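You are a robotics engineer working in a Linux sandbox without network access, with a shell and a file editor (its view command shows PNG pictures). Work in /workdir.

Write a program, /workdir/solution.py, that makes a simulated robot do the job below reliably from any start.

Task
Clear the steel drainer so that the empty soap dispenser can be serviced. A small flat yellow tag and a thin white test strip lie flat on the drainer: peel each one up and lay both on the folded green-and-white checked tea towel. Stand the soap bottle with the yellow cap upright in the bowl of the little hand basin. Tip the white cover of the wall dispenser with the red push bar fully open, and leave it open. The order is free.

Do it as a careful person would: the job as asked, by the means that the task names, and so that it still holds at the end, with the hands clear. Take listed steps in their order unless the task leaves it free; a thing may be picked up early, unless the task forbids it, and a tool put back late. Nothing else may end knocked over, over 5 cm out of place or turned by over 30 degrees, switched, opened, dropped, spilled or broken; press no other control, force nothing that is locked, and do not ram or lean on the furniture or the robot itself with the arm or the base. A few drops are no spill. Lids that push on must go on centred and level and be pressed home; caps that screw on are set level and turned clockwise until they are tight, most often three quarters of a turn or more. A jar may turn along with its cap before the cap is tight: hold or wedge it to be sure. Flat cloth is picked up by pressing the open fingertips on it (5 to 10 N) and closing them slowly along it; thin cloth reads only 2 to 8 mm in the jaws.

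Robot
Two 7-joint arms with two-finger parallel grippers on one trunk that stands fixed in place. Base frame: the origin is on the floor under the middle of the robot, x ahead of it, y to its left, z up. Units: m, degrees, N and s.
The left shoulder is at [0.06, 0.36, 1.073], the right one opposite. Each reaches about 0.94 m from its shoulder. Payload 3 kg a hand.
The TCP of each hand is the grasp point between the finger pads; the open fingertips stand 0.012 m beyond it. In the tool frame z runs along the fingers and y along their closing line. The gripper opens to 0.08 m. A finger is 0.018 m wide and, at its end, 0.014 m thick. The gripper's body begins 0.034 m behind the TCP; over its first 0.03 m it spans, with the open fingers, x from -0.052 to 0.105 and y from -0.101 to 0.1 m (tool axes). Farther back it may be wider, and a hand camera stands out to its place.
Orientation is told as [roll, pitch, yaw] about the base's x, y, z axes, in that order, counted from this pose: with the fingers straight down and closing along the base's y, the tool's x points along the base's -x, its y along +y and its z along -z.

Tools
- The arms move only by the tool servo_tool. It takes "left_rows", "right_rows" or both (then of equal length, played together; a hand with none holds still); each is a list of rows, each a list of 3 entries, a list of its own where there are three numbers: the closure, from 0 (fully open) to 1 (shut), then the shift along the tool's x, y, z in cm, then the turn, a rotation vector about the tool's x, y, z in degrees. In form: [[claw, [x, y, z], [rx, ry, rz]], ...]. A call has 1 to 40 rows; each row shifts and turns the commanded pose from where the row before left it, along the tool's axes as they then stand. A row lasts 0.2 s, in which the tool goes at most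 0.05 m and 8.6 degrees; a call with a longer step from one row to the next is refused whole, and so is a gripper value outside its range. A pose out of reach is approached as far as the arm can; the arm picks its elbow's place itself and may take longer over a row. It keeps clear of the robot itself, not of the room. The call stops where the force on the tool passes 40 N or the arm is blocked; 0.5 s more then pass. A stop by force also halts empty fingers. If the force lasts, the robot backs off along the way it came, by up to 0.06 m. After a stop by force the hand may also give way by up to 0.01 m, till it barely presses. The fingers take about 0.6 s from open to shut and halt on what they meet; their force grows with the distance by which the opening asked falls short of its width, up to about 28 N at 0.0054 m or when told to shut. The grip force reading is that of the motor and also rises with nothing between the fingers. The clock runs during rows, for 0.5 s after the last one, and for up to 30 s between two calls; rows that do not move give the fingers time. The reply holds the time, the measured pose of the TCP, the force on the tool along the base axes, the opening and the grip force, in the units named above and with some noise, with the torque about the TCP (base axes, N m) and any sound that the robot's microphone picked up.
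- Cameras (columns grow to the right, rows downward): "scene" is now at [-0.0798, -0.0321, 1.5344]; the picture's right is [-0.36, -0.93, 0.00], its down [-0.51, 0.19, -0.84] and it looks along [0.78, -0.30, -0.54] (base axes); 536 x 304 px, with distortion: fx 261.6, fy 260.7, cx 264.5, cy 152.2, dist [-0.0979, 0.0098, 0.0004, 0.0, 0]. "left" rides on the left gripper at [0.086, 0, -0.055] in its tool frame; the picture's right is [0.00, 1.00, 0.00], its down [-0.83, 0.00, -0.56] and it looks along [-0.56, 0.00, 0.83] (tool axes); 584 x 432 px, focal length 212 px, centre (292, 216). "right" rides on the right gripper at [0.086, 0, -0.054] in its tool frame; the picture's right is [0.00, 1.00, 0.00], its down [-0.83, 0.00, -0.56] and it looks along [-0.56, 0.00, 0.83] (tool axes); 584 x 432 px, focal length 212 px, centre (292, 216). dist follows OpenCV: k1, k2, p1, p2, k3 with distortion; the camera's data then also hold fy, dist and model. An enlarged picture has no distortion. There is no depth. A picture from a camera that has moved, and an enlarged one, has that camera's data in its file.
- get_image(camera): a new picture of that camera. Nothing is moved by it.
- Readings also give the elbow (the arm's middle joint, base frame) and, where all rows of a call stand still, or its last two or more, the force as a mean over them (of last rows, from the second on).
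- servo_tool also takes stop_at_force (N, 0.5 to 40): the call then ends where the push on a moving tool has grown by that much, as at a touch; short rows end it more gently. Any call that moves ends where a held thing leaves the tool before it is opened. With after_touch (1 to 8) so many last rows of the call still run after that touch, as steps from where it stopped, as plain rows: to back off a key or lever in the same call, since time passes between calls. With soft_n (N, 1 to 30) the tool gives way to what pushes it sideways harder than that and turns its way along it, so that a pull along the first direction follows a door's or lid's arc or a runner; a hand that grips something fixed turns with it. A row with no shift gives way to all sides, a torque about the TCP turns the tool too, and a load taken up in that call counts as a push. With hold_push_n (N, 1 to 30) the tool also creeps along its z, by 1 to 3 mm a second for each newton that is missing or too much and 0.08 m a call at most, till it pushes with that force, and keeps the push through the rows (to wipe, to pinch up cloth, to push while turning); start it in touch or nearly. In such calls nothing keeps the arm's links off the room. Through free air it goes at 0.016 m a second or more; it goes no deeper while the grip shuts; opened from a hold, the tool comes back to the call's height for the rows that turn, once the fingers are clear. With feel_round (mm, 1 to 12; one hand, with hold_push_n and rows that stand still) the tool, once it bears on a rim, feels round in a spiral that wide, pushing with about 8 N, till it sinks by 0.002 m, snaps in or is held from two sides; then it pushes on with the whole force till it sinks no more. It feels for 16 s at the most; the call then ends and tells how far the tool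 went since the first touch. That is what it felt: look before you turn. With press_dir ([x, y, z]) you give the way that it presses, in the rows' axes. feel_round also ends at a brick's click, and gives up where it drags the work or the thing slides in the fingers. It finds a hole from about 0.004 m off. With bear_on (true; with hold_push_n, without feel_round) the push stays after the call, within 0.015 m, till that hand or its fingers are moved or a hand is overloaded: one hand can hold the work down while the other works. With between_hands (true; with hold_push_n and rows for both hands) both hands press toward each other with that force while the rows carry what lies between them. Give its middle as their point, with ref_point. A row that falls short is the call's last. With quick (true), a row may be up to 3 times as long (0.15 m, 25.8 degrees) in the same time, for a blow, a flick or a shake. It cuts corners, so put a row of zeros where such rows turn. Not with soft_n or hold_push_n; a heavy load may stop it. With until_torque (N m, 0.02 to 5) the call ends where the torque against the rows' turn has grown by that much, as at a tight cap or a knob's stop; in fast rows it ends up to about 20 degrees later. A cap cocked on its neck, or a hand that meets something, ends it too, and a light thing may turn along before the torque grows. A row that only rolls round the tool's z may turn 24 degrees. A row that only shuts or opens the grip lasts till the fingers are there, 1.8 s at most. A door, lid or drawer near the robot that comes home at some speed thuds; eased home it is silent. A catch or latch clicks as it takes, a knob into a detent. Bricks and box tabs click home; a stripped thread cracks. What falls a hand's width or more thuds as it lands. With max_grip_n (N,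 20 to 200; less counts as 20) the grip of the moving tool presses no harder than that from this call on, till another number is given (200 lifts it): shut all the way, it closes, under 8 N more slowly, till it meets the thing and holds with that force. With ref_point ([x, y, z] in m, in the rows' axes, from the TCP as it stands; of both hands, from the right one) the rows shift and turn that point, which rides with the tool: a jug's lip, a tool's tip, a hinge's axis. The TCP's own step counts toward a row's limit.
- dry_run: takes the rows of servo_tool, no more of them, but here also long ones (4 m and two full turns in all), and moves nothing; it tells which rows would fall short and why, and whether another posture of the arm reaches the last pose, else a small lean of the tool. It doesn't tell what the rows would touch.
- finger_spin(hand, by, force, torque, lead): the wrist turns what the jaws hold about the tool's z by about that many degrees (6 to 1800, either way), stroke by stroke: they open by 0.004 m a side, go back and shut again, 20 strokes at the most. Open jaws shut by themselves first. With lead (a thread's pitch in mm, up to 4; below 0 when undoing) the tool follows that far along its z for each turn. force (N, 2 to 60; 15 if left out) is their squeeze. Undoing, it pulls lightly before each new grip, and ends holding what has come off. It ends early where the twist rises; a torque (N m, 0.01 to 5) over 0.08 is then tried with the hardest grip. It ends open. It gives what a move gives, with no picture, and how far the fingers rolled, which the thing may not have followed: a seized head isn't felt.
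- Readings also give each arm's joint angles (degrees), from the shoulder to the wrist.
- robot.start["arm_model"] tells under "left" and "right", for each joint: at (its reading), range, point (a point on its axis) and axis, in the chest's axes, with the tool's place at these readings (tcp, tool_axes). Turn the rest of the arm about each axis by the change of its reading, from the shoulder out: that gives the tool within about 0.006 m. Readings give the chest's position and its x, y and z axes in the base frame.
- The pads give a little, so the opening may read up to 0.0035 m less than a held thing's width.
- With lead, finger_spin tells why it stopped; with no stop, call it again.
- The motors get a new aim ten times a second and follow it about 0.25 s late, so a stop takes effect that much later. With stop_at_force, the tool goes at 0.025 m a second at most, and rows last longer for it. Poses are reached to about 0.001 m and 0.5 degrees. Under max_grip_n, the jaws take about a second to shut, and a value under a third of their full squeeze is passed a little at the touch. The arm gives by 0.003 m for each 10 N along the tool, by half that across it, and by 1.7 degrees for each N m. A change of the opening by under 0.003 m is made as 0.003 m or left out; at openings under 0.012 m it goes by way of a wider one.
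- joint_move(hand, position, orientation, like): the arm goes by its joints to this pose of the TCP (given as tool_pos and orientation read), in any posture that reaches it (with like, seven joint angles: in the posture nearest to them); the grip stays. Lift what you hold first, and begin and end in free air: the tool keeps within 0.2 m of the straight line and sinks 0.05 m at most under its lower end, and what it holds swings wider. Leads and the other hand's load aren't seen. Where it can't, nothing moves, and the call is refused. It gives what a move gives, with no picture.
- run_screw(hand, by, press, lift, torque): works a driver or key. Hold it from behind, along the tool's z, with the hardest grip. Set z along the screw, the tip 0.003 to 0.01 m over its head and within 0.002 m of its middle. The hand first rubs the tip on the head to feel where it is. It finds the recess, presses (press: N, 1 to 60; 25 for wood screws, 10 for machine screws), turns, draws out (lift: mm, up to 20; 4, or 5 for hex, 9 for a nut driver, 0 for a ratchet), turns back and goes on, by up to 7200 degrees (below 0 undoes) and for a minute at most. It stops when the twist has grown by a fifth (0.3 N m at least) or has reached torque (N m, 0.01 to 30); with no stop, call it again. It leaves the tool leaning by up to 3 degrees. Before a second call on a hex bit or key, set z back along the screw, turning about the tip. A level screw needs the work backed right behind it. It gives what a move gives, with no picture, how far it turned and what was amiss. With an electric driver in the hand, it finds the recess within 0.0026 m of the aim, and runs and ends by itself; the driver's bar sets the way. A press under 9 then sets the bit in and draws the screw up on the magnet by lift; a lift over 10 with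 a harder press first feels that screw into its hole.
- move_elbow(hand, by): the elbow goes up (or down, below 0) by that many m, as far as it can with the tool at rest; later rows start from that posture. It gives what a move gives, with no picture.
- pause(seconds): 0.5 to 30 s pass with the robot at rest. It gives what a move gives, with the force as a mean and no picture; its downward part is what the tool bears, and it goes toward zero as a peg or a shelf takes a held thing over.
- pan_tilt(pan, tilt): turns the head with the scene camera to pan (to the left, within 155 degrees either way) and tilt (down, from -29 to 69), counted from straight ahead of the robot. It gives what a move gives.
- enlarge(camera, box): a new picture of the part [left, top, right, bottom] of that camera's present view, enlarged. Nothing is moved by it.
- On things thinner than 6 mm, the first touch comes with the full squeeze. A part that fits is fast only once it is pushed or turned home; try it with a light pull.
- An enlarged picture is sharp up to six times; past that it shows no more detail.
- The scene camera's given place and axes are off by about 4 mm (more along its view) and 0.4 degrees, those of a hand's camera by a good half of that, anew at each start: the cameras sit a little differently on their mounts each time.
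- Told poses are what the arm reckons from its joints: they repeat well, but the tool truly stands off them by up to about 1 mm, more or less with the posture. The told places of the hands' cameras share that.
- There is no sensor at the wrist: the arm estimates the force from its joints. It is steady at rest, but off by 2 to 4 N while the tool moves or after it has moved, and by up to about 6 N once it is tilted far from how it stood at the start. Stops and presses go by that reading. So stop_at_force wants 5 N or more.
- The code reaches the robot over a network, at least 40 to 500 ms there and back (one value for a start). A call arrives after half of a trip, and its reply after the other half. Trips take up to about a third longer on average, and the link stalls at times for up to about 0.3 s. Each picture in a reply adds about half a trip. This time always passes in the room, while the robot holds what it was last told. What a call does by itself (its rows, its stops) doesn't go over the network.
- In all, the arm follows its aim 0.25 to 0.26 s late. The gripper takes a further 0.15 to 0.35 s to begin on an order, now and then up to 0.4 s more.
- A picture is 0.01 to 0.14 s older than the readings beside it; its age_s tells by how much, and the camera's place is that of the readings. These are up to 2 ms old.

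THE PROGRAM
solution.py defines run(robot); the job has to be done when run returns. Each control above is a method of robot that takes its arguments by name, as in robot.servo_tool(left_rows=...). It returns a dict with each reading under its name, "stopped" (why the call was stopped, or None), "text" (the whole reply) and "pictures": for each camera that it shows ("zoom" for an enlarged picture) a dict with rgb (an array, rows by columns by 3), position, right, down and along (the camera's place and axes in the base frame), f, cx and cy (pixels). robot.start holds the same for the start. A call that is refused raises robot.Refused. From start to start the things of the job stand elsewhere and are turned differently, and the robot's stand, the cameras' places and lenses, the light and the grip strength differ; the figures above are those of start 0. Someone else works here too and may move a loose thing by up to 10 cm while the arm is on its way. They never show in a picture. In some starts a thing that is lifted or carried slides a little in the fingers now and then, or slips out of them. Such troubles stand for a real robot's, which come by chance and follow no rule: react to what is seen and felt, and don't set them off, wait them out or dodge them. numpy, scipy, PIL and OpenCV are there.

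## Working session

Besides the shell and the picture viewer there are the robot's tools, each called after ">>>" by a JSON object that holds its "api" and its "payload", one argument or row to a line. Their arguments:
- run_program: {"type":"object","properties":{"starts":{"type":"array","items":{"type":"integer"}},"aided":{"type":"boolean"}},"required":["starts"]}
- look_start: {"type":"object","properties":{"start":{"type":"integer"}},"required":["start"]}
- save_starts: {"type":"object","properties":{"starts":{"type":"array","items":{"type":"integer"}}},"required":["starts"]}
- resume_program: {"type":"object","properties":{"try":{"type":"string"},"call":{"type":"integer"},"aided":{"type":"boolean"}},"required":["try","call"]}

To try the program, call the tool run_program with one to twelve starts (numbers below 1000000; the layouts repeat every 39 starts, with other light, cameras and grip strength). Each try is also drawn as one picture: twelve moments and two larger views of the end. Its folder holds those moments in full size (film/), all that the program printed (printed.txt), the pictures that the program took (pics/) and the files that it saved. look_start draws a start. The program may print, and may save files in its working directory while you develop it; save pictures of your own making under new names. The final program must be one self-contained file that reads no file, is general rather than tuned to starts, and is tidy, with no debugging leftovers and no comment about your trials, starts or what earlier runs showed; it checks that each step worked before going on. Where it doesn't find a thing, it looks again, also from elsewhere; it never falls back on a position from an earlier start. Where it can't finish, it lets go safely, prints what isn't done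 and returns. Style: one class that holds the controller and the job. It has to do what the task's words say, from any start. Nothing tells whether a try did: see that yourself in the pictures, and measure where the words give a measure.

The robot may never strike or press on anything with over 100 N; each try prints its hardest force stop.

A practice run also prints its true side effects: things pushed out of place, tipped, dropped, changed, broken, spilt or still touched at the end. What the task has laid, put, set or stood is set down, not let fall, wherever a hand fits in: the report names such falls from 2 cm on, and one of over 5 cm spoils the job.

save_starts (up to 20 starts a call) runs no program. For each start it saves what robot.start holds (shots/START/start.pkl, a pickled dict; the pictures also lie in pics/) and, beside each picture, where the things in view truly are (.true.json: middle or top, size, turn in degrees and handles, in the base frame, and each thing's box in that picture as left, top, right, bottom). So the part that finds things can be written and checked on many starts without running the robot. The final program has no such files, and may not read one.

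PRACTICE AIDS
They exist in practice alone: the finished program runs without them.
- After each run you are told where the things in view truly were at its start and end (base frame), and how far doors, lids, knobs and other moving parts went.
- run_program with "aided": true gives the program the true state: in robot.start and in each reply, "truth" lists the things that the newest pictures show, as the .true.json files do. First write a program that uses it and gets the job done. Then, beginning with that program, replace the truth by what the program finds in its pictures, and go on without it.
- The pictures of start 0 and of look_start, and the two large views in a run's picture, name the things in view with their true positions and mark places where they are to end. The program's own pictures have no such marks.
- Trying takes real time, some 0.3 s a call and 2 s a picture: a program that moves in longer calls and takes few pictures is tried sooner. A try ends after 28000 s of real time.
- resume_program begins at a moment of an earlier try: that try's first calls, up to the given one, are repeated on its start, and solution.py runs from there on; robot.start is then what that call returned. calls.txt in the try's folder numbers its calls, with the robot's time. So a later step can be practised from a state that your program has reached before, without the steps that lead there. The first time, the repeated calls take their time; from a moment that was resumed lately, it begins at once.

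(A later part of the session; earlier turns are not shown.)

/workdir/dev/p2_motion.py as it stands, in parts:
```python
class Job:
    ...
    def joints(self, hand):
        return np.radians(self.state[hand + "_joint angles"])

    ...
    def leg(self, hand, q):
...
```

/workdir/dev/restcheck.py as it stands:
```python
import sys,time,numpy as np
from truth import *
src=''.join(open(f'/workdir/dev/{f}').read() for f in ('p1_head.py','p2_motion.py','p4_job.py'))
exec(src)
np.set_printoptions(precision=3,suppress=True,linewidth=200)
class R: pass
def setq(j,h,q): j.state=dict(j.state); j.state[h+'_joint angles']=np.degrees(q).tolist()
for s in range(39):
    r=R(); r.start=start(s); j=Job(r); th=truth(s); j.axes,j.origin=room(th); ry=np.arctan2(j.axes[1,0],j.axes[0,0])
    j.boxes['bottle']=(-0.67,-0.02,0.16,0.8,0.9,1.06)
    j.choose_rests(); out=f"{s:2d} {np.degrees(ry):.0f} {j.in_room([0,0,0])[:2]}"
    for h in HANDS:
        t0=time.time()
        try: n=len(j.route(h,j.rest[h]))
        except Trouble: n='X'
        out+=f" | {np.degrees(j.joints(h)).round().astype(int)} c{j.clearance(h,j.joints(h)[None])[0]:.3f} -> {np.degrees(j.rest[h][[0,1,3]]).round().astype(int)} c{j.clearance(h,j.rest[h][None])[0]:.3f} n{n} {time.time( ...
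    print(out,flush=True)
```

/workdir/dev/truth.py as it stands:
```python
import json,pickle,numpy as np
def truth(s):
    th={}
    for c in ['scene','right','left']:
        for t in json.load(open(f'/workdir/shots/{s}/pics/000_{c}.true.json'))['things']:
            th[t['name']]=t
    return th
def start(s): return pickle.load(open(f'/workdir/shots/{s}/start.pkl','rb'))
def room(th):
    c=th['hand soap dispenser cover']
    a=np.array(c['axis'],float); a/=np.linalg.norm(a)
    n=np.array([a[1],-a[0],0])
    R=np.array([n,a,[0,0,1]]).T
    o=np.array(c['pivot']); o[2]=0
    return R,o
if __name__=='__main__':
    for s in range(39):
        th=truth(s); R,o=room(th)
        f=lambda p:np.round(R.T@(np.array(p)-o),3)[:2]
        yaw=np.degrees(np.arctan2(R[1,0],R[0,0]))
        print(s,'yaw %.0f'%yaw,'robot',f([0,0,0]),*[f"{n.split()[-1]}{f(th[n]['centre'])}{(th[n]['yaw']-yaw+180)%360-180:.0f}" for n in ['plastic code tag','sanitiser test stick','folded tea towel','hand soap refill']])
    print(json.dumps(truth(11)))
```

```bash
cd /workdir/runs; grep -h "dq" 02[12]*/printed.txt | awk '{for(i=1;i<=NF;i++) if($i=="dq") print $(i+1)}' | sort -n | awk '{a[NR]=$1} END{print NR, a[int(NR*0.5)], a[int(NR*0.75)], a[int(NR*0.9)], a[int(NR*0.95)], a[NR]}'; grep -B3 -A2 -E "dq ([2-9][0-9]|[0-9]{3})" 022_start17/printed.txt | cut -c1-200 | head -60; cd ../dev; python restcheck.py
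```

```text
686 1 3 6 12 301
  t4.3 joint l [-0.8084  0.3232  1.595 ] q [-92, -38, -4, 60, -4, 137, -55] F [2.  0.  0.6] g 0.08 0.1 clr 0.051 dq 5
  t6.7 joint l [-0.8687  0.1109  1.5846] q [-140, -58, -12, 59, 13, 142, -47] F [ 0.7 -1.  -0.4] g 0.08 0.0 clr 0.113 dq 20
  t8.4 joint l [-0.8691  0.1102  1.584 ] q [-117, -60, 2, 60, -2, 140, -27] F [ 1.6 -0.8  0.4] g 0.08 0.0 clr 0.113 dq 3
  t10.1 joint r [-1.1148 -0.6954  1.2755] q [-14, -15, -1, 105, 0, 90, -30] F [ 1.1 -1.3  0.4] g 0.08 0.0 clr 0.172 dq 1
--
  t115.6 joint l [-0.8236  0.6224  1.4076] q [-54, -28, -56, 77, -10, 122, -20] F [-0.2  0.4  0.3] g 0.014 0.1 clr 0.136 dq 0
  t117.4 joint l [-0.8988  0.5202  1.5155] q [-80, -31, -35, 68, -10, 128, -25] F [ 1.4 -0.1  0.4] g 0.014 0.1 clr 0.061 dq 0
  t119.0 joint l [-0.9049  0.3835  1.5919] q [-103, -35, -14, 59, -12, 134, -28] F [ 2.5  0.5 -0.2] g 0.014 0.0 clr 0.065 dq 3
  t120.9 joint l [-0.8691  0.109   1.5846] q [-93, -56, 18, 58, -18, 144, -6] F [ 1.8 -0.5 -0.1] g 0.014 0.1 clr 0.048 dq 27
  t122.4 joint l [-0.8671  0.1148  1.5843] q [-106, -58, 9, 59, -10, 142, -17] F [ 1.3 -0.9 -0.4] g 0.014 0.0 clr 0.089 dq 1
  t123.7 joint l [-0.8696  0.1105  1.5848] q [-116, -60, 2, 60, -2, 140, -27] F [ 1.7 -0.8 -0.9] g 0.014 0.1 clr 0.112 dq 4
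--
  t172.5 joint l [-0.3145  0.6273  1.1351] q [-46, 37, -69, 90, 82, 101, 57] F [-0.5 -0.4  0.4] g 0.0198 0.0 clr 0.106 dq 3
  t174.5 joint l [-0.4964  0.6109  1.3769] q [-70, 3, -46, 80, 54, 113, 28] F [ 1.3  0.6 -0.1] g 0.0198 0.1 clr 0.079 dq 2
  t177.1 joint l [-0.7473  0.4462  1.5647] q [-97, -28, -22, 70, 27, 126, -2] F [ 0.5 -1.8  0.1] g 0.0198 0.0 clr 0.090 dq 2
  t180.6 joint l [-0.8683  0.1099  1.5843] q [-63, -43, 37, 54, -39, 155, 20] F [ 2.5 -0.8 -0.2] g 0.0198 0.2 clr -0.016 dq 57
  t182.0 joint l [-0.8299  0.1619  1.5589] q [-71, -42, 26, 63, -34, 158, 4] F [0.8 0.1 0.6] g 0.0198 0.0 clr 0.024 dq 1
  t183.3 joint l [-0.8224  0.2185  1.5262] q [-80, -42, 15, 74, -28, 162, -10] F [1.1 1.1 0.7] g 0.0198 0.1 clr 0.057 dq 2
 0 -45 [-0.938 -0.092] | [ 1 -6  0 90  0 95  0] c0.192 -> [-15 -15 105] c0.172 n2 0.0s | [  5 -24   6  69   3 136  12] c0.142 -> [-30 -45  90] c0.084 n2 0.0s
 1 -45 [-0.937  0.209] | [ 1 -6 -1 90  0 95  0] c0.192 -> [-15 -15 105] c0.172 n2 0.0s | [  9 -27   3  71   2 136  12] c0.107 -> [  0 -60  75] c0.099 n2 0.0s
 2 45 [-1.087 -0.042] | [-71 -15 -11  60  -4 134 -85] c0.115 -> [-120  -60   60] c0.112 n2 0.0s | [ 0 -6  0 90  0 95  0] c0.192 -> [-15 -15 105] c0.172 n2 0.0s
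 3 -45 [-0.987  0.058] | [ 0 -6  0 90  0 95  0] c0.192 -> [-15 -15 105] c0.172 n2 0.0s | [  7 -28   3  71   2 136  11] c0.146 -> [-15 -45  75] c0.088 n2 0.0s
 4 -45 [-0.937  0.008] | [ 1 -6 -1 90  0 95  0] c0.192 -> [-15 -15 105] c0.172 n2 0.0s | [ 20 -36   4  75   3 141  25] c0.122 -> [-15 -45  90] c0.114 n2 0.0s
 5 -45 [-1.137  0.008] | [ 0 -6  0 90  0 95  0] c0.192 -> [-15 -15 105] c0.172 n2 0.0s | [  6 -29   3  72   2 137  10] c0.144 -> [-30 -45  90] c0.084 n2 0.0s
 6 -45 [-0.937 -0.192] | [ 42   6   5  34  -1 140  47] c0.049 -> [-15 -15 105] c0.172 n2 0.0s | [ 25 -21   6  66   3 135  34] c0.099 -> [-15 -45  90] c0.114 n2 0.0s
 7 -0 [-0.937  0.208] | [ 40  -8   2  54   0 135  42] c0.037 -> [  0 -60  75] c0.099 n2 0.0s | [ 30 -12   8  57   2 134  39] c0.124 -> [-15 -30 105] c0.116 n2 0.0s
 8 -45 [-0.887  0.058] | [ 1 -6 -1 90  0 95  0] c0.192 -> [-30 -15 105] c0.182 n2 0.0s | [  3 -31   2  73   2 138   7] c0.116 -> [-15 -45  75] c0.088 n2 0.0s
 9 -0 [-0.937 -0.092] | [  5 -30   2  72   2 137   9] c0.144 -> [  0 -60  75] c0.099 n2 0.0s | [ 4 -6 -4 90  0 95  0] c0.049 -> [-15 -15  90] c0.115 n2 0.0s
10 -0 [-0.937  0.308] | [ 27   4  23  37  -2 139  48] c0.021 -> [  0 -60  75] c0.099 n2 0.0s | [ 15 -17  15  62   6 134  33] c0.114 -> [-15 -30 105] c0.128 n2 0.0s
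11 -0 [-0.887  0.058] | [ 22 -22   8  67   4 135  32] c0.120 -> [  0 -60  60] c0.121 n2 0.0s | [ 1 -6 -1 90  0 95  0] c0.049 -> [-15 -30 105] c0.103 n2 0.0s
12 -0 [-0.987  0.158] | [ 36 -10   4  56   1 134  41] c0.025 -> [  0 -60  90] c0.090 n2 0.0s | [ 22  -8  16  52   3 135  40] c0.123 -> [-15 -15  90] c0.117 n2 0.0s
13 -0 [-0.937  0.208] | [ 31  -8   9  53   2 135  41] c0.054 -> [  0 -60  75] c0.099 n2 0.0s | [ 27 -15   8  61   3 134  37] c0.124 -> [-15 -30 105] c0.116 n2 0.0s
14 -45 [-0.937 -0.192] | [ 3 -6 -3 90  0 95  0] c0.193 -> [-15 -15 105] c0.172 n2 0.0s | [ 25 -22   6  67   3 135  33] c0.099 -> [-15 -45  90] c0.114 n2 0.0s
15 -45 [-0.937  0.108] | [-2 -6  2 90  0 95  0] c0.191 -> [-15 -15 105] c0.172 n2 0.0s | [  6 -27   4  70   3 136  11] c0.143 -> [-15 -45  75] c0.088 n2 0.0s
16 -45 [-0.887  0.058] | [ 1 -6 -1 90  0 95  0] c0.192 -> [-30 -15 105] c0.182 n2 0.0s | [  6 -29   3  72   2 137  10] c0.112 -> [-15 -45  75] c0.088 n2 0.0s
17 45 [-1.137  0.008] | [-74 -15  -9  60  -3 134 -85] c0.164 -> [-120  -60   60] c0.112 n2 0.0s | [ 0 -6  0 90  0 95  0] c0.192 -> [-15 -15 105] c0.172 n2 0.0s
18 -0 [-0.887 -0.142] | [  7 -21   4  60   2 141  12] c0.148 -> [ 15 -60  60] c0.170 n2 0.0s | [ 3 -6 -3 90  0 95  0] c0.049 -> [-15 -15  90] c0.115 n2 0.0s
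19 -45 [-0.887  0.058] | [ 1 -6 -1 90  0 95  0] c0.192 -> [-30 -15 105] c0.182 n2 0.0s | [  6 -29   3  72   2 137   9] c0.113 -> [-15 -45  75] c0.088 n2 0.0s
20 -0 [-0.937  0.208] | [ 30  -4  13  48   1 136  43] c-0.012 -> [  0 -60  75] c0.099 n2 0.0s | [ 35  -6   7  51   1 135  43] c0.126 -> [-15 -30 105] c0.116 n2 0.0s
21 -0 [-0.937  0.408] | [  5 -27  -4 111  -2  96   2] c0.060 -> [  0 -60  75] c0.099 n2 0.0s | [ 18 -23   9  67   5 135  30] c0.116 -> [-30 -15  90] c0.130 n2 0.0s
22 -0 [-0.937  0.108] | [ 26 -18   7  63   3 134  36] c0.027 -> [  0 -60  75] c0.099 n2 0.0s | [ 38   5  10  36  -1 139  47] c0.126 -> [-15 -30 105] c0.116 n2 0.0s
23 -0 [-0.937  0.008] | [ 25 -24   5  69   3 136  32] c0.079 -> [  0 -60  75] c0.099 n2 0.0s | [ 36   1  10  41   0 138  46] c0.126 -> [-15 -15  90] c0.115 n2 0.0s
24 -0 [-0.937  0.308] | [ 49   8  -3  31   1 141  46] c0.028 -> [  0 -60  75] c0.099 n2 0.0s | [ 28 -19   6  64   3 134  36] c0.125 -> [-15 -30 105] c0.128 n2 0.0s
25 -0 [-0.937  0.408] | [  0 -27   0 111   0  96   0] c0.060 -> [  0 -60  75] c0.099 n2 0.0s | [  7 -21   2  58   2 144  11] c0.150 -> [-30 -15  90] c0.130 n2 0.0s
26 -0 [-0.987  0.158] | [ 37 -14   3  59   1 134  40] c0.044 -> [  0 -60  90] c0.090 n2 0.0s | [ 22  -8  16  53   3 135  40] c0.122 -> [-15 -15  90] c0.117 n2 0.0s
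27 -45 [-0.987 -0.042] | [ 0 -6  0 90  0 95  0] c0.192 -> [-15 -15 105] c0.172 n2 0.0s | [  8 -27   3  71   2 136  12] c0.147 -> [-15 -45  90] c0.114 n2 0.0s
28 -0 [-0.937  0.008] | [ 24 -23   6  67   4 135  32] c0.122 -> [  0 -60  75] c0.099 n2 0.0s | [ 1 -6 -1 90  0 95  0] c0.049 -> [-15 -15  90] c0.115 n2 0.0s
29 -0 [-0.887 -0.042] | [ 24 -24   6  69   3 136  32] c0.123 -> [  0 -60  60] c0.121 n2 0.0s | [ 3 -6 -3 90  0 95  0] c0.049 -> [-15 -15  90] c0.115 n2 0.0s
30 -45 [-0.937  0.209] | [ 1 -6 -1 90  0 95  0] c0.192 -> [-15 -15 105] c0.172 n2 0.0s | [  5 -31   2  73   1 138   8] c0.121 -> [  0 -60  75] c0.099 n2 0.0s
31 -45 [-0.987 -0.042] | [ 1 -6 -1 90  0 95  0] c0.192 -> [-15 -15 105] c0.172 n2 0.0s | [ -2 -32   3  74   3 138   3] c0.134 -> [-15 -45  90] c0.114 n2 0.0s
32 -45 [-0.937  0.209] | [ 1 -6 -1 90  0 95  0] c0.192 -> [-15 -15 105] c0.172 n2 0.0s | [  5 -30   3  72   2 137   9] c0.116 -> [  0 -60  75] c0.099 n2 0.0s
33 -45 [-0.887  0.058] | [ 0 -6  0 90  0 95  0] c0.192 -> [-30 -15 105] c0.182 n2 0.0s | [  6 -29   3  72   2 137   9] c0.113 -> [-15 -45  75] c0.088 n2 0.0s
34 -0 [-0.887  0.058] | [ 17 -22  10  66   6 135  30] c0.072 -> [  0 -60  60] c0.121 n2 0.0s | [ 42  -2   2  46   0 136  44] c0.126 -> [-15 -30 105] c0.103 n2 0.0s
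35 -45 [-0.937  0.008] | [ 2 -6 -1 90  0 96  0] c0.192 -> [-15 -15 105] c0.172 n2 0.0s | [ 12 -27   1  71   1 136  13] c0.141 -> [-15 -45  90] c0.114 n2 0.0s
36 -0 [-0.937  0.008] | [ 27 -18   6  64   3 134  36] c0.025 -> [  0 -60  75] c0.099 n2 0.0s | [ 49  11  -4  26   1 143  47] c0.122 -> [-15 -15  90] c0.115 n2 0.0s
37 -45 [-0.987  0.058] | [ 1 -6 -1 90  0 95  0] c0.192 -> [-15 -15 105] c0.172 n2 0.0s | [  1 -33   2  74   2 139   4] c0.138 -> [-15 -45  75] c0.088 n2 0.0s
38 -45 [-0.937  0.209] | [ 1 -6 -1 90  0 95  0] c0.192 -> [-15 -15 105] c0.172 n2 0.0s | [  5 -30   2  73   2 138   8] c0.119 -> [  0 -60  75] c0.099 n2 0.0s
```

```bash
cd /workdir/runs; grep -E "dq (1[5-9]|[2-9][0-9]|[0-9]{3})" 02[12]*/printed.txt | cut -c1-190; sed -n 8,32p 022_start20/printed.txt | cut -c1-240; grep -h "joint_move" 022_start17/calls.txt | head -5 | cut -c1-300
```

```text
022_start1/printed.txt:  t159.4 joint r [-0.6717 -0.0363  1.5447] q [62, -51, 17, 71, -21, 150, 24] F [0.7 1.4 1.8] g 0.0198 0.0 clr 0.094 dq 62
022_start1/printed.txt:  t171.3 joint r [-0.5583  0.0621  1.5566] q [-24, -54, -17, 97, 47, 122, -32] F [ 1.3  2.9 -0.4] g 0.0198 0.0 clr 0.115 dq 27
022_start11/printed.txt:  t6.3 joint l [-0.9414  0.4175  1.5849] q [-25, -56, -16, 59, 17, 143, -52] F [1.4 2.3 0.4] g 0.0799 0.2 clr 0.065 dq 25
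022_start11/printed.txt:  t117.2 joint l [-0.626   0.7021  1.2753] q [16, -56, -38, 120, -31, 106, -37] F [ 2.   1.6 -0.4] g 0.0496 0.1 clr 0.199 dq 18
022_start17/printed.txt:  t6.7 joint l [-0.8687  0.1109  1.5846] q [-140, -58, -12, 59, 13, 142, -47] F [ 0.7 -1.  -0.4] g 0.08 0.0 clr 0.113 dq 20
022_start17/printed.txt:  t120.9 joint l [-0.8691  0.109   1.5846] q [-93, -56, 18, 58, -18, 144, -6] F [ 1.8 -0.5 -0.1] g 0.014 0.1 clr 0.048 dq 27
022_start17/printed.txt:  t180.6 joint l [-0.8683  0.1099  1.5843] q [-63, -43, 37, 54, -39, 155, 20] F [ 2.5 -0.8 -0.2] g 0.0198 0.2 clr -0.016 dq 57
022_start17/printed.txt:  t202.6 joint l [-0.1905  0.3321  1.2497] q [-50, 1, 7, 118, -116, 62, -20] F [ 1.5 -0.5 -0.7] g 0.0198 0.1 clr 0.062 dq 19
022_start2/printed.txt:  t6.0 joint l [-0.8195  0.06    1.5837] q [-140, -58, -13, 60, 13, 142, -47] F [-0.1  0.4  0.2] g 0.08 0.0 clr 0.112 dq 20
022_start20/printed.txt:  t129.6 joint l [-0.9224  0.5676  1.5439] q [-48, -54, -14, 73, 17, 146, -73] F [-0.6 -1.1  2.7] g 0.014 0.0 clr -0.001 dq 48
022_start20/printed.txt:  t177.2 joint l [-0.9221  0.5675  1.5442] q [-48, -54, -14, 73, 17, 146, -72] F [-1.5 -2.3  1.9] g 0.05 0.0 clr -0.001 dq 48
022_start20/printed.txt:  t263.5 joint l [-0.9228  0.5681  1.5446] q [-48, -54, -14, 73, 17, 146, -72] F [-0.5 -0.3  1.5] g 0.02 0.1 clr -0.000 dq 48
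022_start20/printed.txt:  t287.6 joint r [-0.2181 -0.0007  1.131 ] q [86, 20, -77, 123, 164, 42, 31] F [ 0.8 -0.8  0. ] g 0.0602 0.0 clr 0.113 dq 301
022_start20/printed.txt:  t302.6 joint r [-0.2774 -0.0351  1.0896] q [44, 2, -26, 123, -66, 45, -23] F [ 0.  -1.8  0.1] g 0.0602 0.1 clr 0.118 dq 18
022_start20/printed.txt:  t313.1 joint r [-0.2176 -0.0014  1.1307] q [163, -6, -151, 121, 163, 37, 10] F [ 1.3 -1.7 -0.6] g 0.0602 0.0 clr 0.082 dq 300
022_start20/printed.txt:  t338.8 joint r [-0.2181  0.0001  1.131 ] q [-19, 6, 34, 122, -164, 38, -16] F [ 1.1 -2.4 -0.2] g 0.0602 0.1 clr 0.091 dq 27
022_start20/printed.txt:  t348.3 joint r [-0.2173 -0.0013  1.1313] q [158, -6, -146, 121, 164, 36, 9] F [ 0.7 -1.9 -0.5] g 0.0602 0.1 clr 0.081 dq 301
022_start20/printed.txt:  t382.3 joint r [-0.2178 -0.0018  1.1299] q [158, -6, -146, 121, 164, 37, 9] F [-0.1 -1.7 -0.2] g 0.0602 0.1 clr 0.080 dq 301
022_start20/printed.txt:  t388.9 joint r [-0.2849  0.0593  1.1289] q [128, -1, -115, 121, 72, 42, -4] F [ 1.4  0.4 -0.2] g 0.0602 0.1 clr 0.104 dq 17
022_start25/printed.txt:  t149.1 joint l [-0.942   0.7365  1.5998] q [81, -54, 22, 74, -27, 127, 11] F [ 4.  -1.3  1. ] g 0.0198 0.0 clr 0.146 dq 55
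022_start27/printed.txt:  t171.0 joint r [-0.3288 -0.211   1.4149] q [46, -41, -27, 110, -74, 130, -18] F [-0.9 -1.2 -2.8] g 0.0595 0.2 clr 0.067 dq 62
022_start31/printed.txt:  t206.0 joint r [-0.3287 -0.2115  1.415 ] q [45, -41, -27, 110, -75, 130, -18] F [ 0.1  1.3 -1.8] g 0.02 0.0 clr 0.067 dq 62
022_start37/printed.txt:  t103.6 joint r [-0.5362  0.4441  1.561 ] q [35, -5, -2, 77, -16, 50, -89] F [ 0.9 -0.2 -1.1] g 0.0 32.7 clr 0.084 dq 28
022_start37/printed.txt:  t106.8 joint r [-0.6655  0.5609  1.5333] q [-20, 24, 82, 74, -56, 29, -92] F [-2.1  0.8 -1.1] g 0.0 32.0 clr 0.151 dq 50
022_start37/printed.txt:  t190.4 joint r [-0.3457 -0.136   1.4706] q [10, -35, -9, 107, -68, 116, -24] F [-0.2  0.9  2.8] g 0.0196 0.1 clr 0.060 dq 33
022_start37/printed.txt:  t197.2 joint r [-0.2939 -0.3624  1.4465] q [-60, -36, 6, 129, -92, 69, -25] F [0.1 1.3 2.6] g 0.0196 0.1 clr 0.095 dq 24
022_start37/printed.txt:  t210.8 joint r [-0.3449 -0.1353  1.4688] q [10, -35, -9, 108, -68, 116, -24] F [-0.7  1.4  2. ] g 0.0196 0.0 clr 0.060 dq 33
022_start9/printed.txt:  t53.8 joint l [-0.9224  0.2681  1.5442] q [62, -51, 17, 72, -21, 149, 24] F [-0.7 -1.6  0.1] g 0.0602 0.0 clr 0.124 dq 62
022_start9/printed.txt:  t97.5 joint l [-0.922   0.269   1.5443] q [-48, -54, -14, 73, 17, 146, -72] F [-0.4 -0.5  0.1] g 0.0497 0.0 clr 0.000 dq 48
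022_start9/printed.txt:  t137.1 joint l [-0.641   0.6702  1.3949] q [36, -36, -69, 74, -6, 114, -49] F [-0.8  0.5 -1.4] g 0.0198 0.1 clr 0.198 dq 26
022_start9/printed.txt:  t158.3 joint l [-0.218   0.0007  1.1302] q [34, 13, -5, 113, -125, 51, -40] F [-2.7  0.3  0.7] g 0.0198 0.1 clr 0.117 dq 15
=== WORK bottle
  t21.0 joint r [-0.3726 -0.0693  1.2971] q [2, -3, 7, 88, 0, 100, -16] F [-0.6 -1.  -0.2] g 0.08 0.0 clr 0.073 dq 2
  t23.4 joint r [-0.3245  0.1795  1.1708] q [20, 23, 12, 72, 1, 94, -4] F [-0.3  0.1 -0.3] g 0.08 0.0 clr 0.059 dq 0
  t24.9 joint r [-0.3552  0.4029  1.1426] q [35, 32, 16, 69, -5, 66, -11] F [ 1.6 -0.5 -0.8] g 0.08 0.0 clr 0.078 dq 0
  t27.2 servo r [-0.3553  0.4032  1.1416] q [35, 32, 16, 69, -5, 66, -11] F [ 0.9 -0.4 -0.8] g 0.07 0.1 clr 0.081
  t28.7 servo r [-0.3509  0.4105  1.0982] q [35, 34, 15, 72, -6, 60, -11] F [-0.1 -0.9 -0.3] g 0.07 0.0 clr 0.047
  t30.1 servo r [-0.3509  0.4099  1.0741] q [35, 34, 15, 74, -6, 58, -10] F [-0.7  0.1  1.1] g 0.07 0.1 clr 0.025
  t31.8 servo r [-0.3509  0.4096  1.0537] q [35, 35, 15, 77, -6, 55, -10] F [-0.1  0.1  0.7] g 0.07 0.1 clr 0.004
  t33.8 servo r [-0.3513  0.4099  1.0536] q [35, 35, 15, 77, -6, 55, -10] F [-1.2  0.2  0.5] g 0.0265 24.3 clr 0.004
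  t34.9 servo r [-0.3511  0.4098  1.0877] q [35, 34, 16, 74, -6, 59, -11] F [ 0.2  0.  -5.8] g 0.0265 23.7 clr 0.036
  t36.7 servo r [-0.311   0.2995  1.0889] q [28, 23, 12, 89, -3, 53, -6] F [-1.   1.6  0. ] g 0.0 18.5 clr 0.038 stopped in row 6 (right hand): the held thing left the tool; the commanded pose is now the measured one
=== END bottle real 42
Trouble: the bottle is not in the fingers.
  t38.6 joint r [-0.3242 -0.0333  1.2569] q [12, -4, 1, 98, -2, 78, -18] F [0.  0.  0.6] g 0.0 18.4 clr 0.100 dq 5
  t40.2 joint r [-0.5384 -0.2428  1.3603] q [-14, -30, 0, 105, 0, 105, -30] F [-0.1  0.1 -0.1] g 0.0 18.6 clr 0.129 dq 1
SURVEY {'tag': ([-0.558, 0.243, 0.912], -30), 'strip': ([-0.568, 0.521, 0.912], -110), 'towel': ([-0.162, 0.559, 0.911], 12), 'bottle': ([-0.32, 0.336, 0.912], 12)} 0.0
=== WORK bottle
  t53.2 joint r [-0.3723 -0.1155  1.3171] q [0, -12, 4, 97, 0, 88, -23] F [-0.7  0.3  0. ] g 0.0 18.6 clr 0.105 dq 0
  t54.6 joint r [-0.2808  0.0921  1.2399] q [10, 7, 13, 90, -2, 70, -17] F [ 0.5 -1.1  0.7] g 0.0 18.6 clr 0.104 dq 5
  t56.8 joint r [-0.3235  0.3287  1.1424] q [17, 27, 30, 79, -9, 63, -14] F [-0.9  0.3 -0.4] g 0.0 18.4 clr 0.079 dq 1
  t59.2 servo r [-0.3239  0.3296  1.1414] q [17, 27, 30, 79, -10, 63, -14] F [-0.5  0.1  0.2] g 0.0705 0.1 clr 0.080
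  t60.8 servo r [-0.32    0.3359  1.0984] q [18, 29, 29, 82, -11, 58, -14] F [-0.7  0.4  1. ] g 0.0705 0.1 clr 0.048
  t62.2 servo r [-0.3199  0.3352  1.0748] q [18, 30, 29, 84, -11, 55, -13] F [-0.2 -0.7  1. ] g 0.0705 0.1 clr 0.025
  t63.9 servo r [-0.3199  0.3363  1.0527] q [18, 31, 28, 86, -12, 53, -13] F [ 0.2 -0.2  1.5] g 0.0705 0.1 clr 0.003
  t65.7 servo r [-0.3194  0.3364  1.053 ] q [18, 31, 28, 86, -12, 53, -13] F [-0.8  0.   0.7] g 0.0262 24.1 clr 0.003
3 4.3 s joint_move
4 6.7 s joint_move
5 8.4 s joint_move
6 10.1 s joint_move
11 28.2 s joint_move
```

```bash
cd /workdir/runs; for s in 20 9 1 25; do echo == $s; grep -E "joint" 022_start$s/printed.txt | grep -B1 -E "1\.54[0-9]*\]|1\.5998" | cut -c1-170; done; echo; grep -B3 -A3 "dq 62" 022_start27/printed.txt | cut -c1-170;  grep -B3 -A3 "dq 33" 022_start37/printed.txt | cut -c1-170; grep -B3 -A3 "dq 301" 022_start20/printed.txt | cut -c1-170 | head -30
```

```text
== 20
  t4.6 joint l [-0.8013  0.5237  1.5747] q [10, -41, 4, 66, 1, 139, -6] F [ 0.5 -1.   0.6] g 0.08 0.0 clr 0.109 dq 0
  t6.0 joint l [-0.9217  0.5678  1.5442] q [1, -60, 0, 75, 0, 140, -29] F [-0.8 -1.7  3.7] g 0.08 0.1 clr 0.101 dq 1
--
  t127.4 joint l [-0.6585  0.5508  1.5052] q [0, -37, 8, 85, -12, 124, -20] F [ 0.8 -0.2  0.9] g 0.014 0.0 clr 0.112 dq 0
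  t129.6 joint l [-0.9224  0.5676  1.5439] q [-48, -54, -14, 73, 17, 146, -73] F [-0.6 -1.1  2.7] g 0.014 0.0 clr -0.001 dq 48
  t131.0 joint l [-0.9179  0.5691  1.543 ] q [-30, -57, -9, 74, 11, 144, -57] F [-1.3 -0.5  2.4] g 0.014 0.1 clr 0.034 dq 2
  t132.5 joint l [-0.9173  0.5684  1.5434] q [-17, -58, -5, 74, 6, 142, -45] F [ 0.  -1.1  0.3] g 0.014 0.0 clr 0.061 dq 1
--
  t174.7 joint l [-0.7304  0.4845  1.5114] q [9, -37, 11, 79, -5, 136, -22] F [0.2 0.1 0.4] g 0.05 0.1 clr 0.076 dq 0
  t177.2 joint l [-0.9221  0.5675  1.5442] q [-48, -54, -14, 73, 17, 146, -72] F [-1.5 -2.3  1.9] g 0.05 0.0 clr -0.001 dq 48
--
  t180.6 joint l [-0.9175  0.5683  1.543 ] q [-15, -58, -5, 74, 6, 142, -44] F [-1.2 -1.4  2.3] g 0.05 0.0 clr 0.065 dq 1
  t181.9 joint l [-0.9225  0.5682  1.5439] q [1, -60, 0, 75, 0, 140, -29] F [ 0.4 -1.6  2.2] g 0.05 0.1 clr 0.101 dq 1
--
  t219.8 joint l [-0.7253  0.5062  1.6138] q [-3, -46, 4, 76, 9, 112, -22] F [-1.7 -1.2  2.4] g 0.0 18.9 clr 0.082 dq 1
  t222.1 joint l [-0.9218  0.5677  1.5443] q [1, -60, 0, 75, 0, 140, -30] F [-1.9 -1.7  2.4] g 0.0 18.4 clr 0.101 dq 1
--
  t261.0 joint l [-0.6337  0.4238  1.3881] q [8, -35, 7, 102, 15, 119, -38] F [ 0.8 -0.8 -1. ] g 0.02 0.1 clr 0.136 dq 1
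  t263.5 joint l [-0.9228  0.5681  1.5446] q [-48, -54, -14, 73, 17, 146, -72] F [-0.5 -0.3  1.5] g 0.02 0.1 clr -0.000 dq 48
  t264.9 joint l [-0.9167  0.5695  1.5436] q [-31, -56, -9, 74, 11, 144, -57] F [-1.5 -1.1  1.8] g 0.02 0.1 clr 0.035 dq 1
  t266.2 joint l [-0.9167  0.5679  1.543 ] q [-16, -58, -4, 74, 5, 142, -44] F [-1.  -1.5  1.3] g 0.02 0.0 clr 0.063 dq 0
  t267.5 joint l [-0.9223  0.5679  1.5439] q [1, -60, 0, 75, 0, 140, -29] F [-1.3 -0.5  2.8] g 0.02 0.1 clr 0.101 dq 1
== 9
  t3.0 joint l [-0.7983  0.253   1.5485] q [3, -45, 1, 74, 1, 138, -10] F [0.  0.  1.3] g 0.08 0.1 clr 0.106 dq 0
  t4.2 joint l [-0.9223  0.2684  1.5442] q [1, -60, 0, 75, 0, 140, -29] F [-0.7  0.   0.4] g 0.08 0.1 clr 0.103 dq 1
--
  t51.8 joint l [-0.672   0.1978  1.505 ] q [17, -33, 2, 80, -2, 130, -4] F [-0.6 -0.8 -0.3] g 0.0602 0.0 clr 0.134 dq 1
  t53.8 joint l [-0.9224  0.2681  1.5442] q [62, -51, 17, 72, -21, 149, 24] F [-0.7 -1.6  0.1] g 0.0602 0.0 clr 0.124 dq 62
  t55.2 joint l [-0.915   0.2653  1.5424] q [40, -54, 11, 73, -14, 146, 5] F [-0.1 -0.6  0.8] g 0.0602 0.0 clr 0.123 dq 2
  t56.5 joint l [-0.914   0.2677  1.5421] q [20, -57, 6, 74, -7, 143, -12] F [-1.4 -0.6 -0.3] g 0.0602 0.1 clr 0.126 dq 0
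  t57.8 joint l [-0.9226  0.2679  1.5445] q [1, -60, 0, 75, 0, 140, -29] F [-0.7 -0.8 -0.5] g 0.0602 0.1 clr 0.101 dq 1
--
  t93.6 joint l [-0.4792  0.569   1.4131] q [-37, -14, -5, 89, 14, 88, -30] F [-1.7 -0.3 -0.8] g 0.0497 0.1 clr 0.086 dq 3
  t95.0 joint l [-0.6449  0.3449  1.5441] q [-16, -38, -4, 83, 6, 113, -29] F [-1.4  0.4 -0.1] g 0.0497 0.1 clr 0.119 dq 1
  t97.5 joint l [-0.922   0.269   1.5443] q [-48, -54, -14, 73, 17, 146, -72] F [-0.4 -0.5  0.1] g 0.0497 0.0 clr 0.000 dq 48
  t98.7 joint l [-0.9176  0.2706  1.5431] q [-31, -56, -9, 74, 11, 144, -57] F [-1.7 -0.6  0.6] g 0.0497 0.0 clr 0.036 dq 2
  t99.9 joint l [-0.9168  0.269   1.5432] q [-15, -58, -4, 74, 6, 142, -44] F [-1.4  0.1  0.7] g 0.0497 0.1 clr 0.065 dq 1
  t101.9 joint l [-0.9223  0.2686  1.5439] q [1, -60, 0, 75, 0, 140, -29] F [-2.1 -0.4  0.3] g 0.0497 0.0 clr 0.102 dq 1
--
  t138.7 joint l [-0.7157  0.5658  1.4838] q [23, -43, -46, 74, -3, 123, -43] F [-2.5 -0.5  0.6] g 0.0198 0.1 clr 0.198 dq 1
  t140.2 joint l [-0.8206  0.4307  1.5431] q [12, -52, -23, 75, -2, 131, -37] F [-1.6  0.   0.9] g 0.0198 0.0 clr 0.200 dq 0
  t141.7 joint l [-0.9227  0.2676  1.5442] q [0, -60, 0, 75, 0, 140, -30] F [-1.4  0.6  0.3] g 0.0198 0.0 clr 0.098 dq 0
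--
  t187.7 joint l [-0.6923  0.3254  1.5762] q [12, -49, 3, 90, -32, 108, -43] F [-1.3 -1.1  0.4] g 0.0 34.9 clr 0.118 dq 1
  t189.3 joint l [-0.9222  0.2673  1.5436] q [1, -60, 0, 76, 0, 140, -29] F [-1.1 -0.1  0.5] g 0.0 34.9 clr 0.100 dq 1
== 1
  t56.5 joint r [-0.4455  0.0593  1.4849] q [-12, -51, -4, 101, -6, 109, -9] F [ 1.7  2.1 -0.2] g 0.0597 0.0 clr 0.130 dq 0
  t58.2 joint r [-0.6721 -0.0363  1.5439] q [0, -60, 0, 75, 0, 140, -30] F [1.8 1.9 0.2] g 0.0597 0.0 clr 0.099 dq 0
--
  t113.7 joint r [-0.658  -0.0132  1.5011] q [24, -58, 7, 84, -8, 147, -17] F [1.6 4.7 2.2] g 0.0498 0.0 clr 0.117 dq 0
  t115.2 joint r [-0.6718 -0.0356  1.5443] q [1, -60, 0, 75, 0, 140, -30] F [ 1.6  1.6 -0.3] g 0.0498 0.1 clr 0.101 dq 1
--
  t156.5 joint r [-0.5557  0.1825  1.5318] q [12, -33, 6, 74, -4, 131, -54] F [1.9 2.2 0.4] g 0.0198 0.0 clr 0.099 dq 1
  t159.4 joint r [-0.6717 -0.0363  1.5447] q [62, -51, 17, 71, -21, 150, 24] F [0.7 1.4 1.8] g 0.0198 0.0 clr 0.094 dq 62
  t160.9 joint r [-0.6674 -0.0295  1.543 ] q [40, -54, 11, 73, -14, 146, 5] F [-1.1  0.8 -0.7] g 0.0198 0.0 clr 0.123 dq 2
  t162.3 joint r [-0.6665 -0.0308  1.5429] q [20, -57, 6, 74, -7, 143, -13] F [-0.   1.3  1.1] g 0.0198 0.1 clr 0.127 dq 1
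  t163.7 joint r [-0.6718 -0.0356  1.5446] q [1, -60, 0, 75, -1, 140, -29] F [1.3 1.8 0.4] g 0.0198 0.0 clr 0.101 dq 1
--
  t174.5 joint r [-0.447   0.1001  1.5688] q [-20, -53, -22, 119, 76, 98, -21] F [2.1 2.1 1.1] g 0.0198 0.2 clr 0.094 dq 2
  t175.8 joint r [-0.3824  0.1011  1.5461] q [-20, -52, -23, 129, 88, 87, -15] F [2.7 2.  1.7] g 0.0198 0.0 clr 0.087 dq 5
--
  t215.5 joint r [-0.6848  0.0813  1.6079] q [-1, -62, 0, 85, 23, 111, -16] F [1.3 2.6 1.4] g 0.0 29.4 clr 0.091 dq 2
  t217.1 joint r [-0.6718 -0.0355  1.5448] q [1, -60, 0, 75, 0, 140, -29] F [0.9 2.5 0.6] g 0.0 29.8 clr 0.101 dq 1
== 25
  t3.2 joint l [-0.6659  0.769   1.4876] q [0, -44, 0, 93, 0, 118, -15] F [ 0.7  1.2 -0.1] g 0.08 0.1 clr 0.135 dq 0
  t5.3 joint l [-0.9215  0.768   1.5442] q [1, -60, 0, 75, 0, 140, -29] F [ 1.1 -0.4  0.8] g 0.08 0.0 clr 0.101 dq 1
--
  t101.5 joint l [-0.8211  0.8022  1.4696] q [-4, -54, 0, 93, -9, 141, -30] F [-1.1  0.   1.6] g 0.0 33.6 clr 0.100 dq 0
  t102.9 joint l [-0.9224  0.7681  1.5443] q [0, -60, 0, 75, 0, 140, -30] F [1.8 0.  1.5] g 0.0 33.4 clr 0.098 dq 0
--
  t145.9 joint l [-0.7487  0.6418  1.5375] q [26, -43, 5, 82, 5, 122, -29] F [1.2 0.2 1.1] g 0.0198 0.0 clr 0.113 dq 0
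  t149.1 joint l [-0.942   0.7365  1.5998] q [81, -54, 22, 74, -27, 127, 11] F [ 4.  -1.3  1. ] g 0.0198 0.0 clr 0.146 dq 55
--
  t153.4 joint l [-0.906   0.7631  1.5562] q [20, -58, 6, 75, -7, 137, -20] F [ 2.1 -0.9  1.8] g 0.0198 0.0 clr 0.129 dq 0
  t154.8 joint l [-0.9229  0.768   1.5439] q [1, -60, 0, 75, 0, 140, -29] F [ 1.6 -0.8  2.2] g 0.0198 0.0 clr 0.101 dq 1

SURVEY {'towel': ([-0.49, 0.544, 0.911], -102), 'bottle': ([-0.169, -0.104, 0.78], -27), 'tag': ([-0.525, 0.552, 0.929], -102), 'strip': ([-0.467, 0.538, 0.929], -132)} 0
=== WORK cover
  t168.3 joint r [-0.4369 -0.2041  1.436 ] q [-16, -39, 2, 101, -26, 118, -30] F [-0.4 -1.3 -0.1] g 0.0595 0.1 clr 0.112 dq 1
  t171.0 joint r [-0.3288 -0.211   1.4149] q [46, -41, -27, 110, -74, 130, -18] F [-0.9 -1.2 -2.8] g 0.0595 0.2 clr 0.067 dq 62
  t172.8 joint r [-0.3026 -0.17    1.4415] q [29, -35, -17, 117, -84, 113, -21] F [-0.7 -0.4 -2. ] g 0.0595 0.1 clr 0.061 dq 4
  t174.2 joint r [-0.2749 -0.1102  1.4385] q [17, -30, -10, 124, -96, 98, -23] F [-0.1  1.3 -0.3] g 0.0595 0.1 clr 0.076 dq 3
  t175.5 joint r [-0.243  -0.0462  1.3841] q [5, -26, -2, 132, -108, 83, -26] F [ 0.8  1.8 -1.9] g 0.0595 0.0 clr 0.141 dq 2
SURVEY {'towel': ([-0.19, 0.614, 0.911], -20), 'bottle': ([-0.17, -0.105, 0.78], 118), 'tag': ([-0.229, 0.61, 0.929], 70), 'strip': ([-0.171, 0.607, 0.929], -110)} 0.0
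=== WORK cover
  t188.7 joint r [-0.4475 -0.1281  1.4955] q [-19, -40, 5, 94, -32, 118, -30] F [-0.8  1.3  2.1] g 0.0196 0.1 clr 0.105 dq 0
  t190.4 joint r [-0.3457 -0.136   1.4706] q [10, -35, -9, 107, -68, 116, -24] F [-0.2  0.9  2.8] g 0.0196 0.1 clr 0.060 dq 33
  t192.5 joint r [-0.3369 -0.2714  1.475 ] q [-8, -38, -12, 111, -73, 108, -24] F [0.8 1.2 1.6] g 0.0196 0.2 clr 0.070 dq 2
  t193.7 joint r [-0.3772 -0.405   1.4743] q [-23, -40, -17, 114, -80, 102, -23] F [-0.4  2.8  1. ] g 0.0196 0.1 clr 0.079 dq 2
  t194.9 joint r [-0.4651 -0.518   1.4695] q [-39, -43, -21, 117, -86, 95, -22] F [-0.8  2.5  2.7] g 0.0196 0.1 clr 0.104 dq 2
--
SURVEY {'towel': ([-0.19, 0.614, 0.911], -20), 'bottle': ([-0.17, -0.105, 0.78], 118), 'tag': ([-0.229, 0.61, 0.929], 70), 'strip': ([-0.171, 0.607, 0.929], -110)} 0.0
=== WORK cover
  t209.2 joint r [-0.4468 -0.1273  1.4948] q [-19, -39, 5, 94, -32, 118, -30] F [-0.6  1.3  2.3] g 0.0196 0.1 clr 0.105 dq 0
  t210.8 joint r [-0.3449 -0.1353  1.4688] q [10, -35, -9, 108, -68, 116, -24] F [-0.7  1.4  2. ] g 0.0196 0.0 clr 0.060 dq 33
  t211.9 joint r [-0.3182 -0.129   1.4663] q [1, -36, -4, 118, -78, 103, -28] F [-0.3  0.   3. ] g 0.0196 0.0 clr 0.050 dq 0
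  t213.0 joint r [-0.2944 -0.1129  1.449 ] q [-10, -38, 2, 128, -87, 90, -34] F [1.1 0.1 3.3] g 0.0196 0.1 clr 0.066 dq 1
  t214.0 joint r [-0.2734 -0.0931  1.4065] q [-19, -39, 6, 138, -96, 77, -38] F [1.2 0.8 3.7] g 0.0196 0.0 clr 0.103 dq 1
  t276.3 joint r [-0.3246 -0.2044  1.34  ] q [3, -7, 8, 102, -58, 84, -31] F [-1.  -2.2  0. ] g 0.0602 0.0 clr 0.129 dq 2
  t277.9 joint r [-0.2299 -0.0489  1.3234] q [9, 4, 16, 100, -87, 74, -32] F [ 1.  -3.   0.1] g 0.0602 0.0 clr 0.085 dq 5
  t280.1 joint r [-0.2122  0.1736  1.2628] q [23, 15, 15, 99, -115, 63, -33] F [ 1.  -2.9 -0.4] g 0.0602 0.0 clr 0.136 dq 0
  t287.6 joint r [-0.2181 -0.0007  1.131 ] q [86, 20, -77, 123, 164, 42, 31] F [ 0.8 -0.8  0. ] g 0.0602 0.0 clr 0.113 dq 301
  t289.8 joint r [-0.2306  0.0257  1.0975] q [82, 20, -73, 123, 141, 44, 28] F [ 1.5 -1.8 -1.1] g 0.0602 0.0 clr 0.099 dq 3
  t291.2 joint r [-0.2513  0.047   1.0679] q [71, 14, -60, 123, 117, 41, 20] F [ 1.8  0.  -0.1] g 0.0602 0.2 clr 0.085 dq 4
  t292.6 joint r [-0.2749  0.0571  1.0433] q [68, 13, -56, 123, 94, 43, 15] F [0.5 0.4 0.4] g 0.0602 0.0 clr 0.086 dq 0
--
  t336.9 joint r [-0.2254 -0.0202  1.1206] q [16, 6, 3, 122, -121, 48, -31] F [ 0.  -2.8 -1.4] g 0.0602 0.0 clr 0.104 dq 0
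  t338.8 joint r [-0.2181  0.0001  1.131 ] q [-19, 6, 34, 122, -164, 38, -16] F [ 1.1 -2.4 -0.2] g 0.0602 0.1 clr 0.091 dq 27
  t340.1 joint r [-0.2158  0.0034  1.1317] q [-6, 6, 23, 122, -150, 43, -25] F [ 1.5 -2.7 -0.2] g 0.0602 0.0 clr 0.113 dq 0
  t348.3 joint r [-0.2173 -0.0013  1.1313] q [158, -6, -146, 121, 164, 36, 9] F [ 0.7 -1.9 -0.5] g 0.0602 0.1 clr 0.081 dq 301
=== END cover real 86
Trouble: the right arm does not reach the planned posture.
  t351.7 servo r [-0.3219 -0.0433  1.1308] q [140, 19, -132, 144, 159, 46, 29] F [ 1.3 -1.9 -1.3] g 0.0602 0.2 clr 0.083
--
  t371.2 joint r [-0.3083 -0.1583  1.2797] q [5, -1, 12, 101, -57, 88, -40] F [ 0.7 -2.9  0. ] g 0.0602 0.0 clr 0.120 dq 8
  t372.8 joint r [-0.2274  0.0339  1.2251] q [26, 14, 7, 99, -85, 80, -46] F [ 0.1 -3.5  0.4] g 0.0602 0.1 clr 0.086 dq 0
  t375.0 joint r [-0.2003  0.0156  1.2034] q [18, 10, 8, 110, -111, 64, -40] F [ 0.3 -2.7  1.1] g 0.0602 0.0 clr 0.087 dq 1
  t382.3 joint r [-0.2178 -0.0018  1.1299] q [158, -6, -146, 121, 164, 37, 9] F [-0.1 -1.7 -0.2] g 0.0602 0.1 clr 0.080 dq 301
  t384.7 joint r [-0.2304  0.022   1.1441] q [139, -6, -126, 121, 141, 37, 5] F [ 0.1 -2.  -0.9] g 0.0602 0.1 clr 0.099 dq 8
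  t386.1 joint r [-0.2477  0.0424  1.1485] q [132, -5, -118, 121, 117, 38, 2] F [ 0.5 -1.9 -1.1] g 0.0602 0.0 clr 0.091 dq 4
  t387.5 joint r [-0.2668  0.0562  1.1429] q [130, -3, -117, 121, 95, 40, -1] F [ 1.2 -0.4 -0.2] g 0.0602 0.0 clr 0.089 dq 7
```

```bash
cd /workdir; cp solution.py dev/old_aided_solution.py; cat dev/p1_head.py dev/p1b_vision.py dev/p2_motion.py > solution.py; cat >> solution.py <<'EOF'

def run(robot):
    j=Job(robot); h='left'
    def go(q,tag=''):
        q=np.radians(q); q0=j.state[h+'_joint angles']; t0=j.state['t']
        ok=j.leg(h,q); r=np.array(j.state[h+'_joint angles'])
        if tag or np.abs(r-np.degrees(q)).max()>8: print(tag,np.round(q0).astype(int),'->',np.round(np.degrees(q)).astype(int),'got',np.round(r).astype(int),'dq %.0f'%np.abs(r-np.degrees(q)).max(),'dt %.1f'%(j.state['t']-t0))
    def to(q):
        for _ in range(3):
            a=np.degrees(j.joints(h)); d=np.abs(np.array(q)-a).max()
            if d<3: return
            for s in np.linspace(0,1,2+int(d/14))[1:]: go(a+s*(np.array(q)-a))
    A=np.array([0,-37,8,85,-12,124,-20.]); B=np.array([0,-60,0,75,0,140,-30.])
    to(A); go(B,'full')
    to(B); go(A,'reverse')
    for s in (0.7,0.85,1.2): to(A); go(A+s*(B-A),'share %.2f'%s)
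    to(A); go(A+[0,-25,0,0,0,0,0],'q2 only')
    to(A); go(A+[0,-25,0,25,0,0,0],'q2 q4')
    to(A); go(A+[0,0,0,-25,0,0,0],'q4 only')
    to(A); go(A+[0,0,0,0,-35,0,0],'q5 only')
    to(A+[0,20,0,0,0,0,0]); go(A+[0,-8,0,0,0,0,0],'q2 lower')
    to(A); go(A+[30,0,0,0,0,0,0],'q1 only')
    C=np.array([-16,-39,2,101,-26,118,-30.])
    to(C); go([-17,-38,2,112,-58,105,-29],'cover way')
EOF
```

```text
(no output)
```

>>> {"api": "run_program", "payload": {
  "starts": [5],
  "aided": true
}}

```text
start 5: the program ran to its end; ended at 71 s after 45 calls; force stops 0; side effects: none; picture: runs/023_start5/film.png
truly, at the start (base frame, m): plastic code tag middle [0.547, -0.231, 0.913], turned 87.0 degrees; folded tea towel middle [0.965, -0.247, 0.92], turned -9.0 degrees; sanitiser test stick middle [0.775, 0.004, 0.914], turned -134.0 degrees; hand soap refill middle [0.806, -0.489, 0.984], turned 44.0 degrees; hand soap dispenser cover middle [0.757, -0.768, 1.306], turned to 0.0 degrees (shut 0.0, open 85.0)
truly, at the end (base frame, m): plastic code tag middle [0.547, -0.231, 0.913], turned 87.0 degrees; folded tea towel middle [0.965, -0.247, 0.92], turned -9.0 degrees; sanitiser test stick middle [0.775, 0.004, 0.914], turned -134.0 degrees; hand soap refill middle [0.806, -0.489, 0.984], turned 44.0 degrees; hand soap dispenser cover middle [0.757, -0.768, 1.306], turned to 0.0 degrees (shut 0.0, open 85.0)
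truly, parts that move: hand soap dispenser cover turns from 0 (shut) to 85 (open) degrees: 0 at the start, 0 to 0 on the way, 0 at the end
full [  0 -37   8  85 -12 124 -20] -> [  0 -60   0  75   0 140 -30] got [-48 -55 -14  73  17 146 -72] dq 48 dt 2.3
reverse [  0 -60   0  75   0 140 -29] -> [  0 -37   8  85 -12 124 -20] got [  0 -37   8  85 -12 124 -20] dq 0 dt 1.7
share 0.70 [  0 -37   8  85 -12 124 -20] -> [  0 -53   2  78  -4 135 -27] got [  0 -53   2  78  -4 135 -27] dq 0 dt 2.1
share 0.85 [  0 -37   8  85 -12 124 -20] -> [  0 -57   1  76  -2 138 -29] got [  1 -56   1  76  -2 138 -28] dq 1 dt 2.3
share 1.20 [  0 -37   8  85 -12 124 -20] -> [  0 -65  -2  73   2 143 -32] got [-51 -54 -23  69  19 152 -82] dq 51 dt 3.1
q2 only [  0 -37   8  85 -12 124 -20] -> [  0 -62   8  85 -12 124 -20] got [ 63 -48  19  78 -42 146  23] dq 63 dt 2.6
q2 q4 [  0 -37   8  85 -12 124 -20] -> [  0 -62   8 110 -12 124 -20] got [  0 -62   8 110 -12 124 -20] dq 0 dt 1.6
q4 only [ -1 -37   8  85 -12 124 -21] -> [  0 -37   8  60 -12 124 -20] got [ -1 -37   8  60 -11 124 -21] dq 1 dt 2.3
q5 only [ -1 -37   8  85 -12 124 -20] -> [  0 -37   8  85 -47 124 -20] got [ -1 -37   8  85 -46 123 -20] dq 1 dt 1.7
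q2 lower [  2 -17   7  85 -12 124 -20] -> [  0 -45   8  85 -12 124 -20] got [  0 -45   8  85 -12 124 -20] dq 0 dt 1.7
q1 only [  0 -37   8  85 -12 124 -20] -> [ 30 -37   8  85 -12 124 -20] got [ 31 -37   8  85 -12 124 -19] dq 1 dt 1.8
cover way [-16 -39   2 101 -26 118 -30] -> [-17 -38   2 112 -58 105 -29] got [  8 -39 -10 111 -68 117 -24] dq 24 dt 1.8
```

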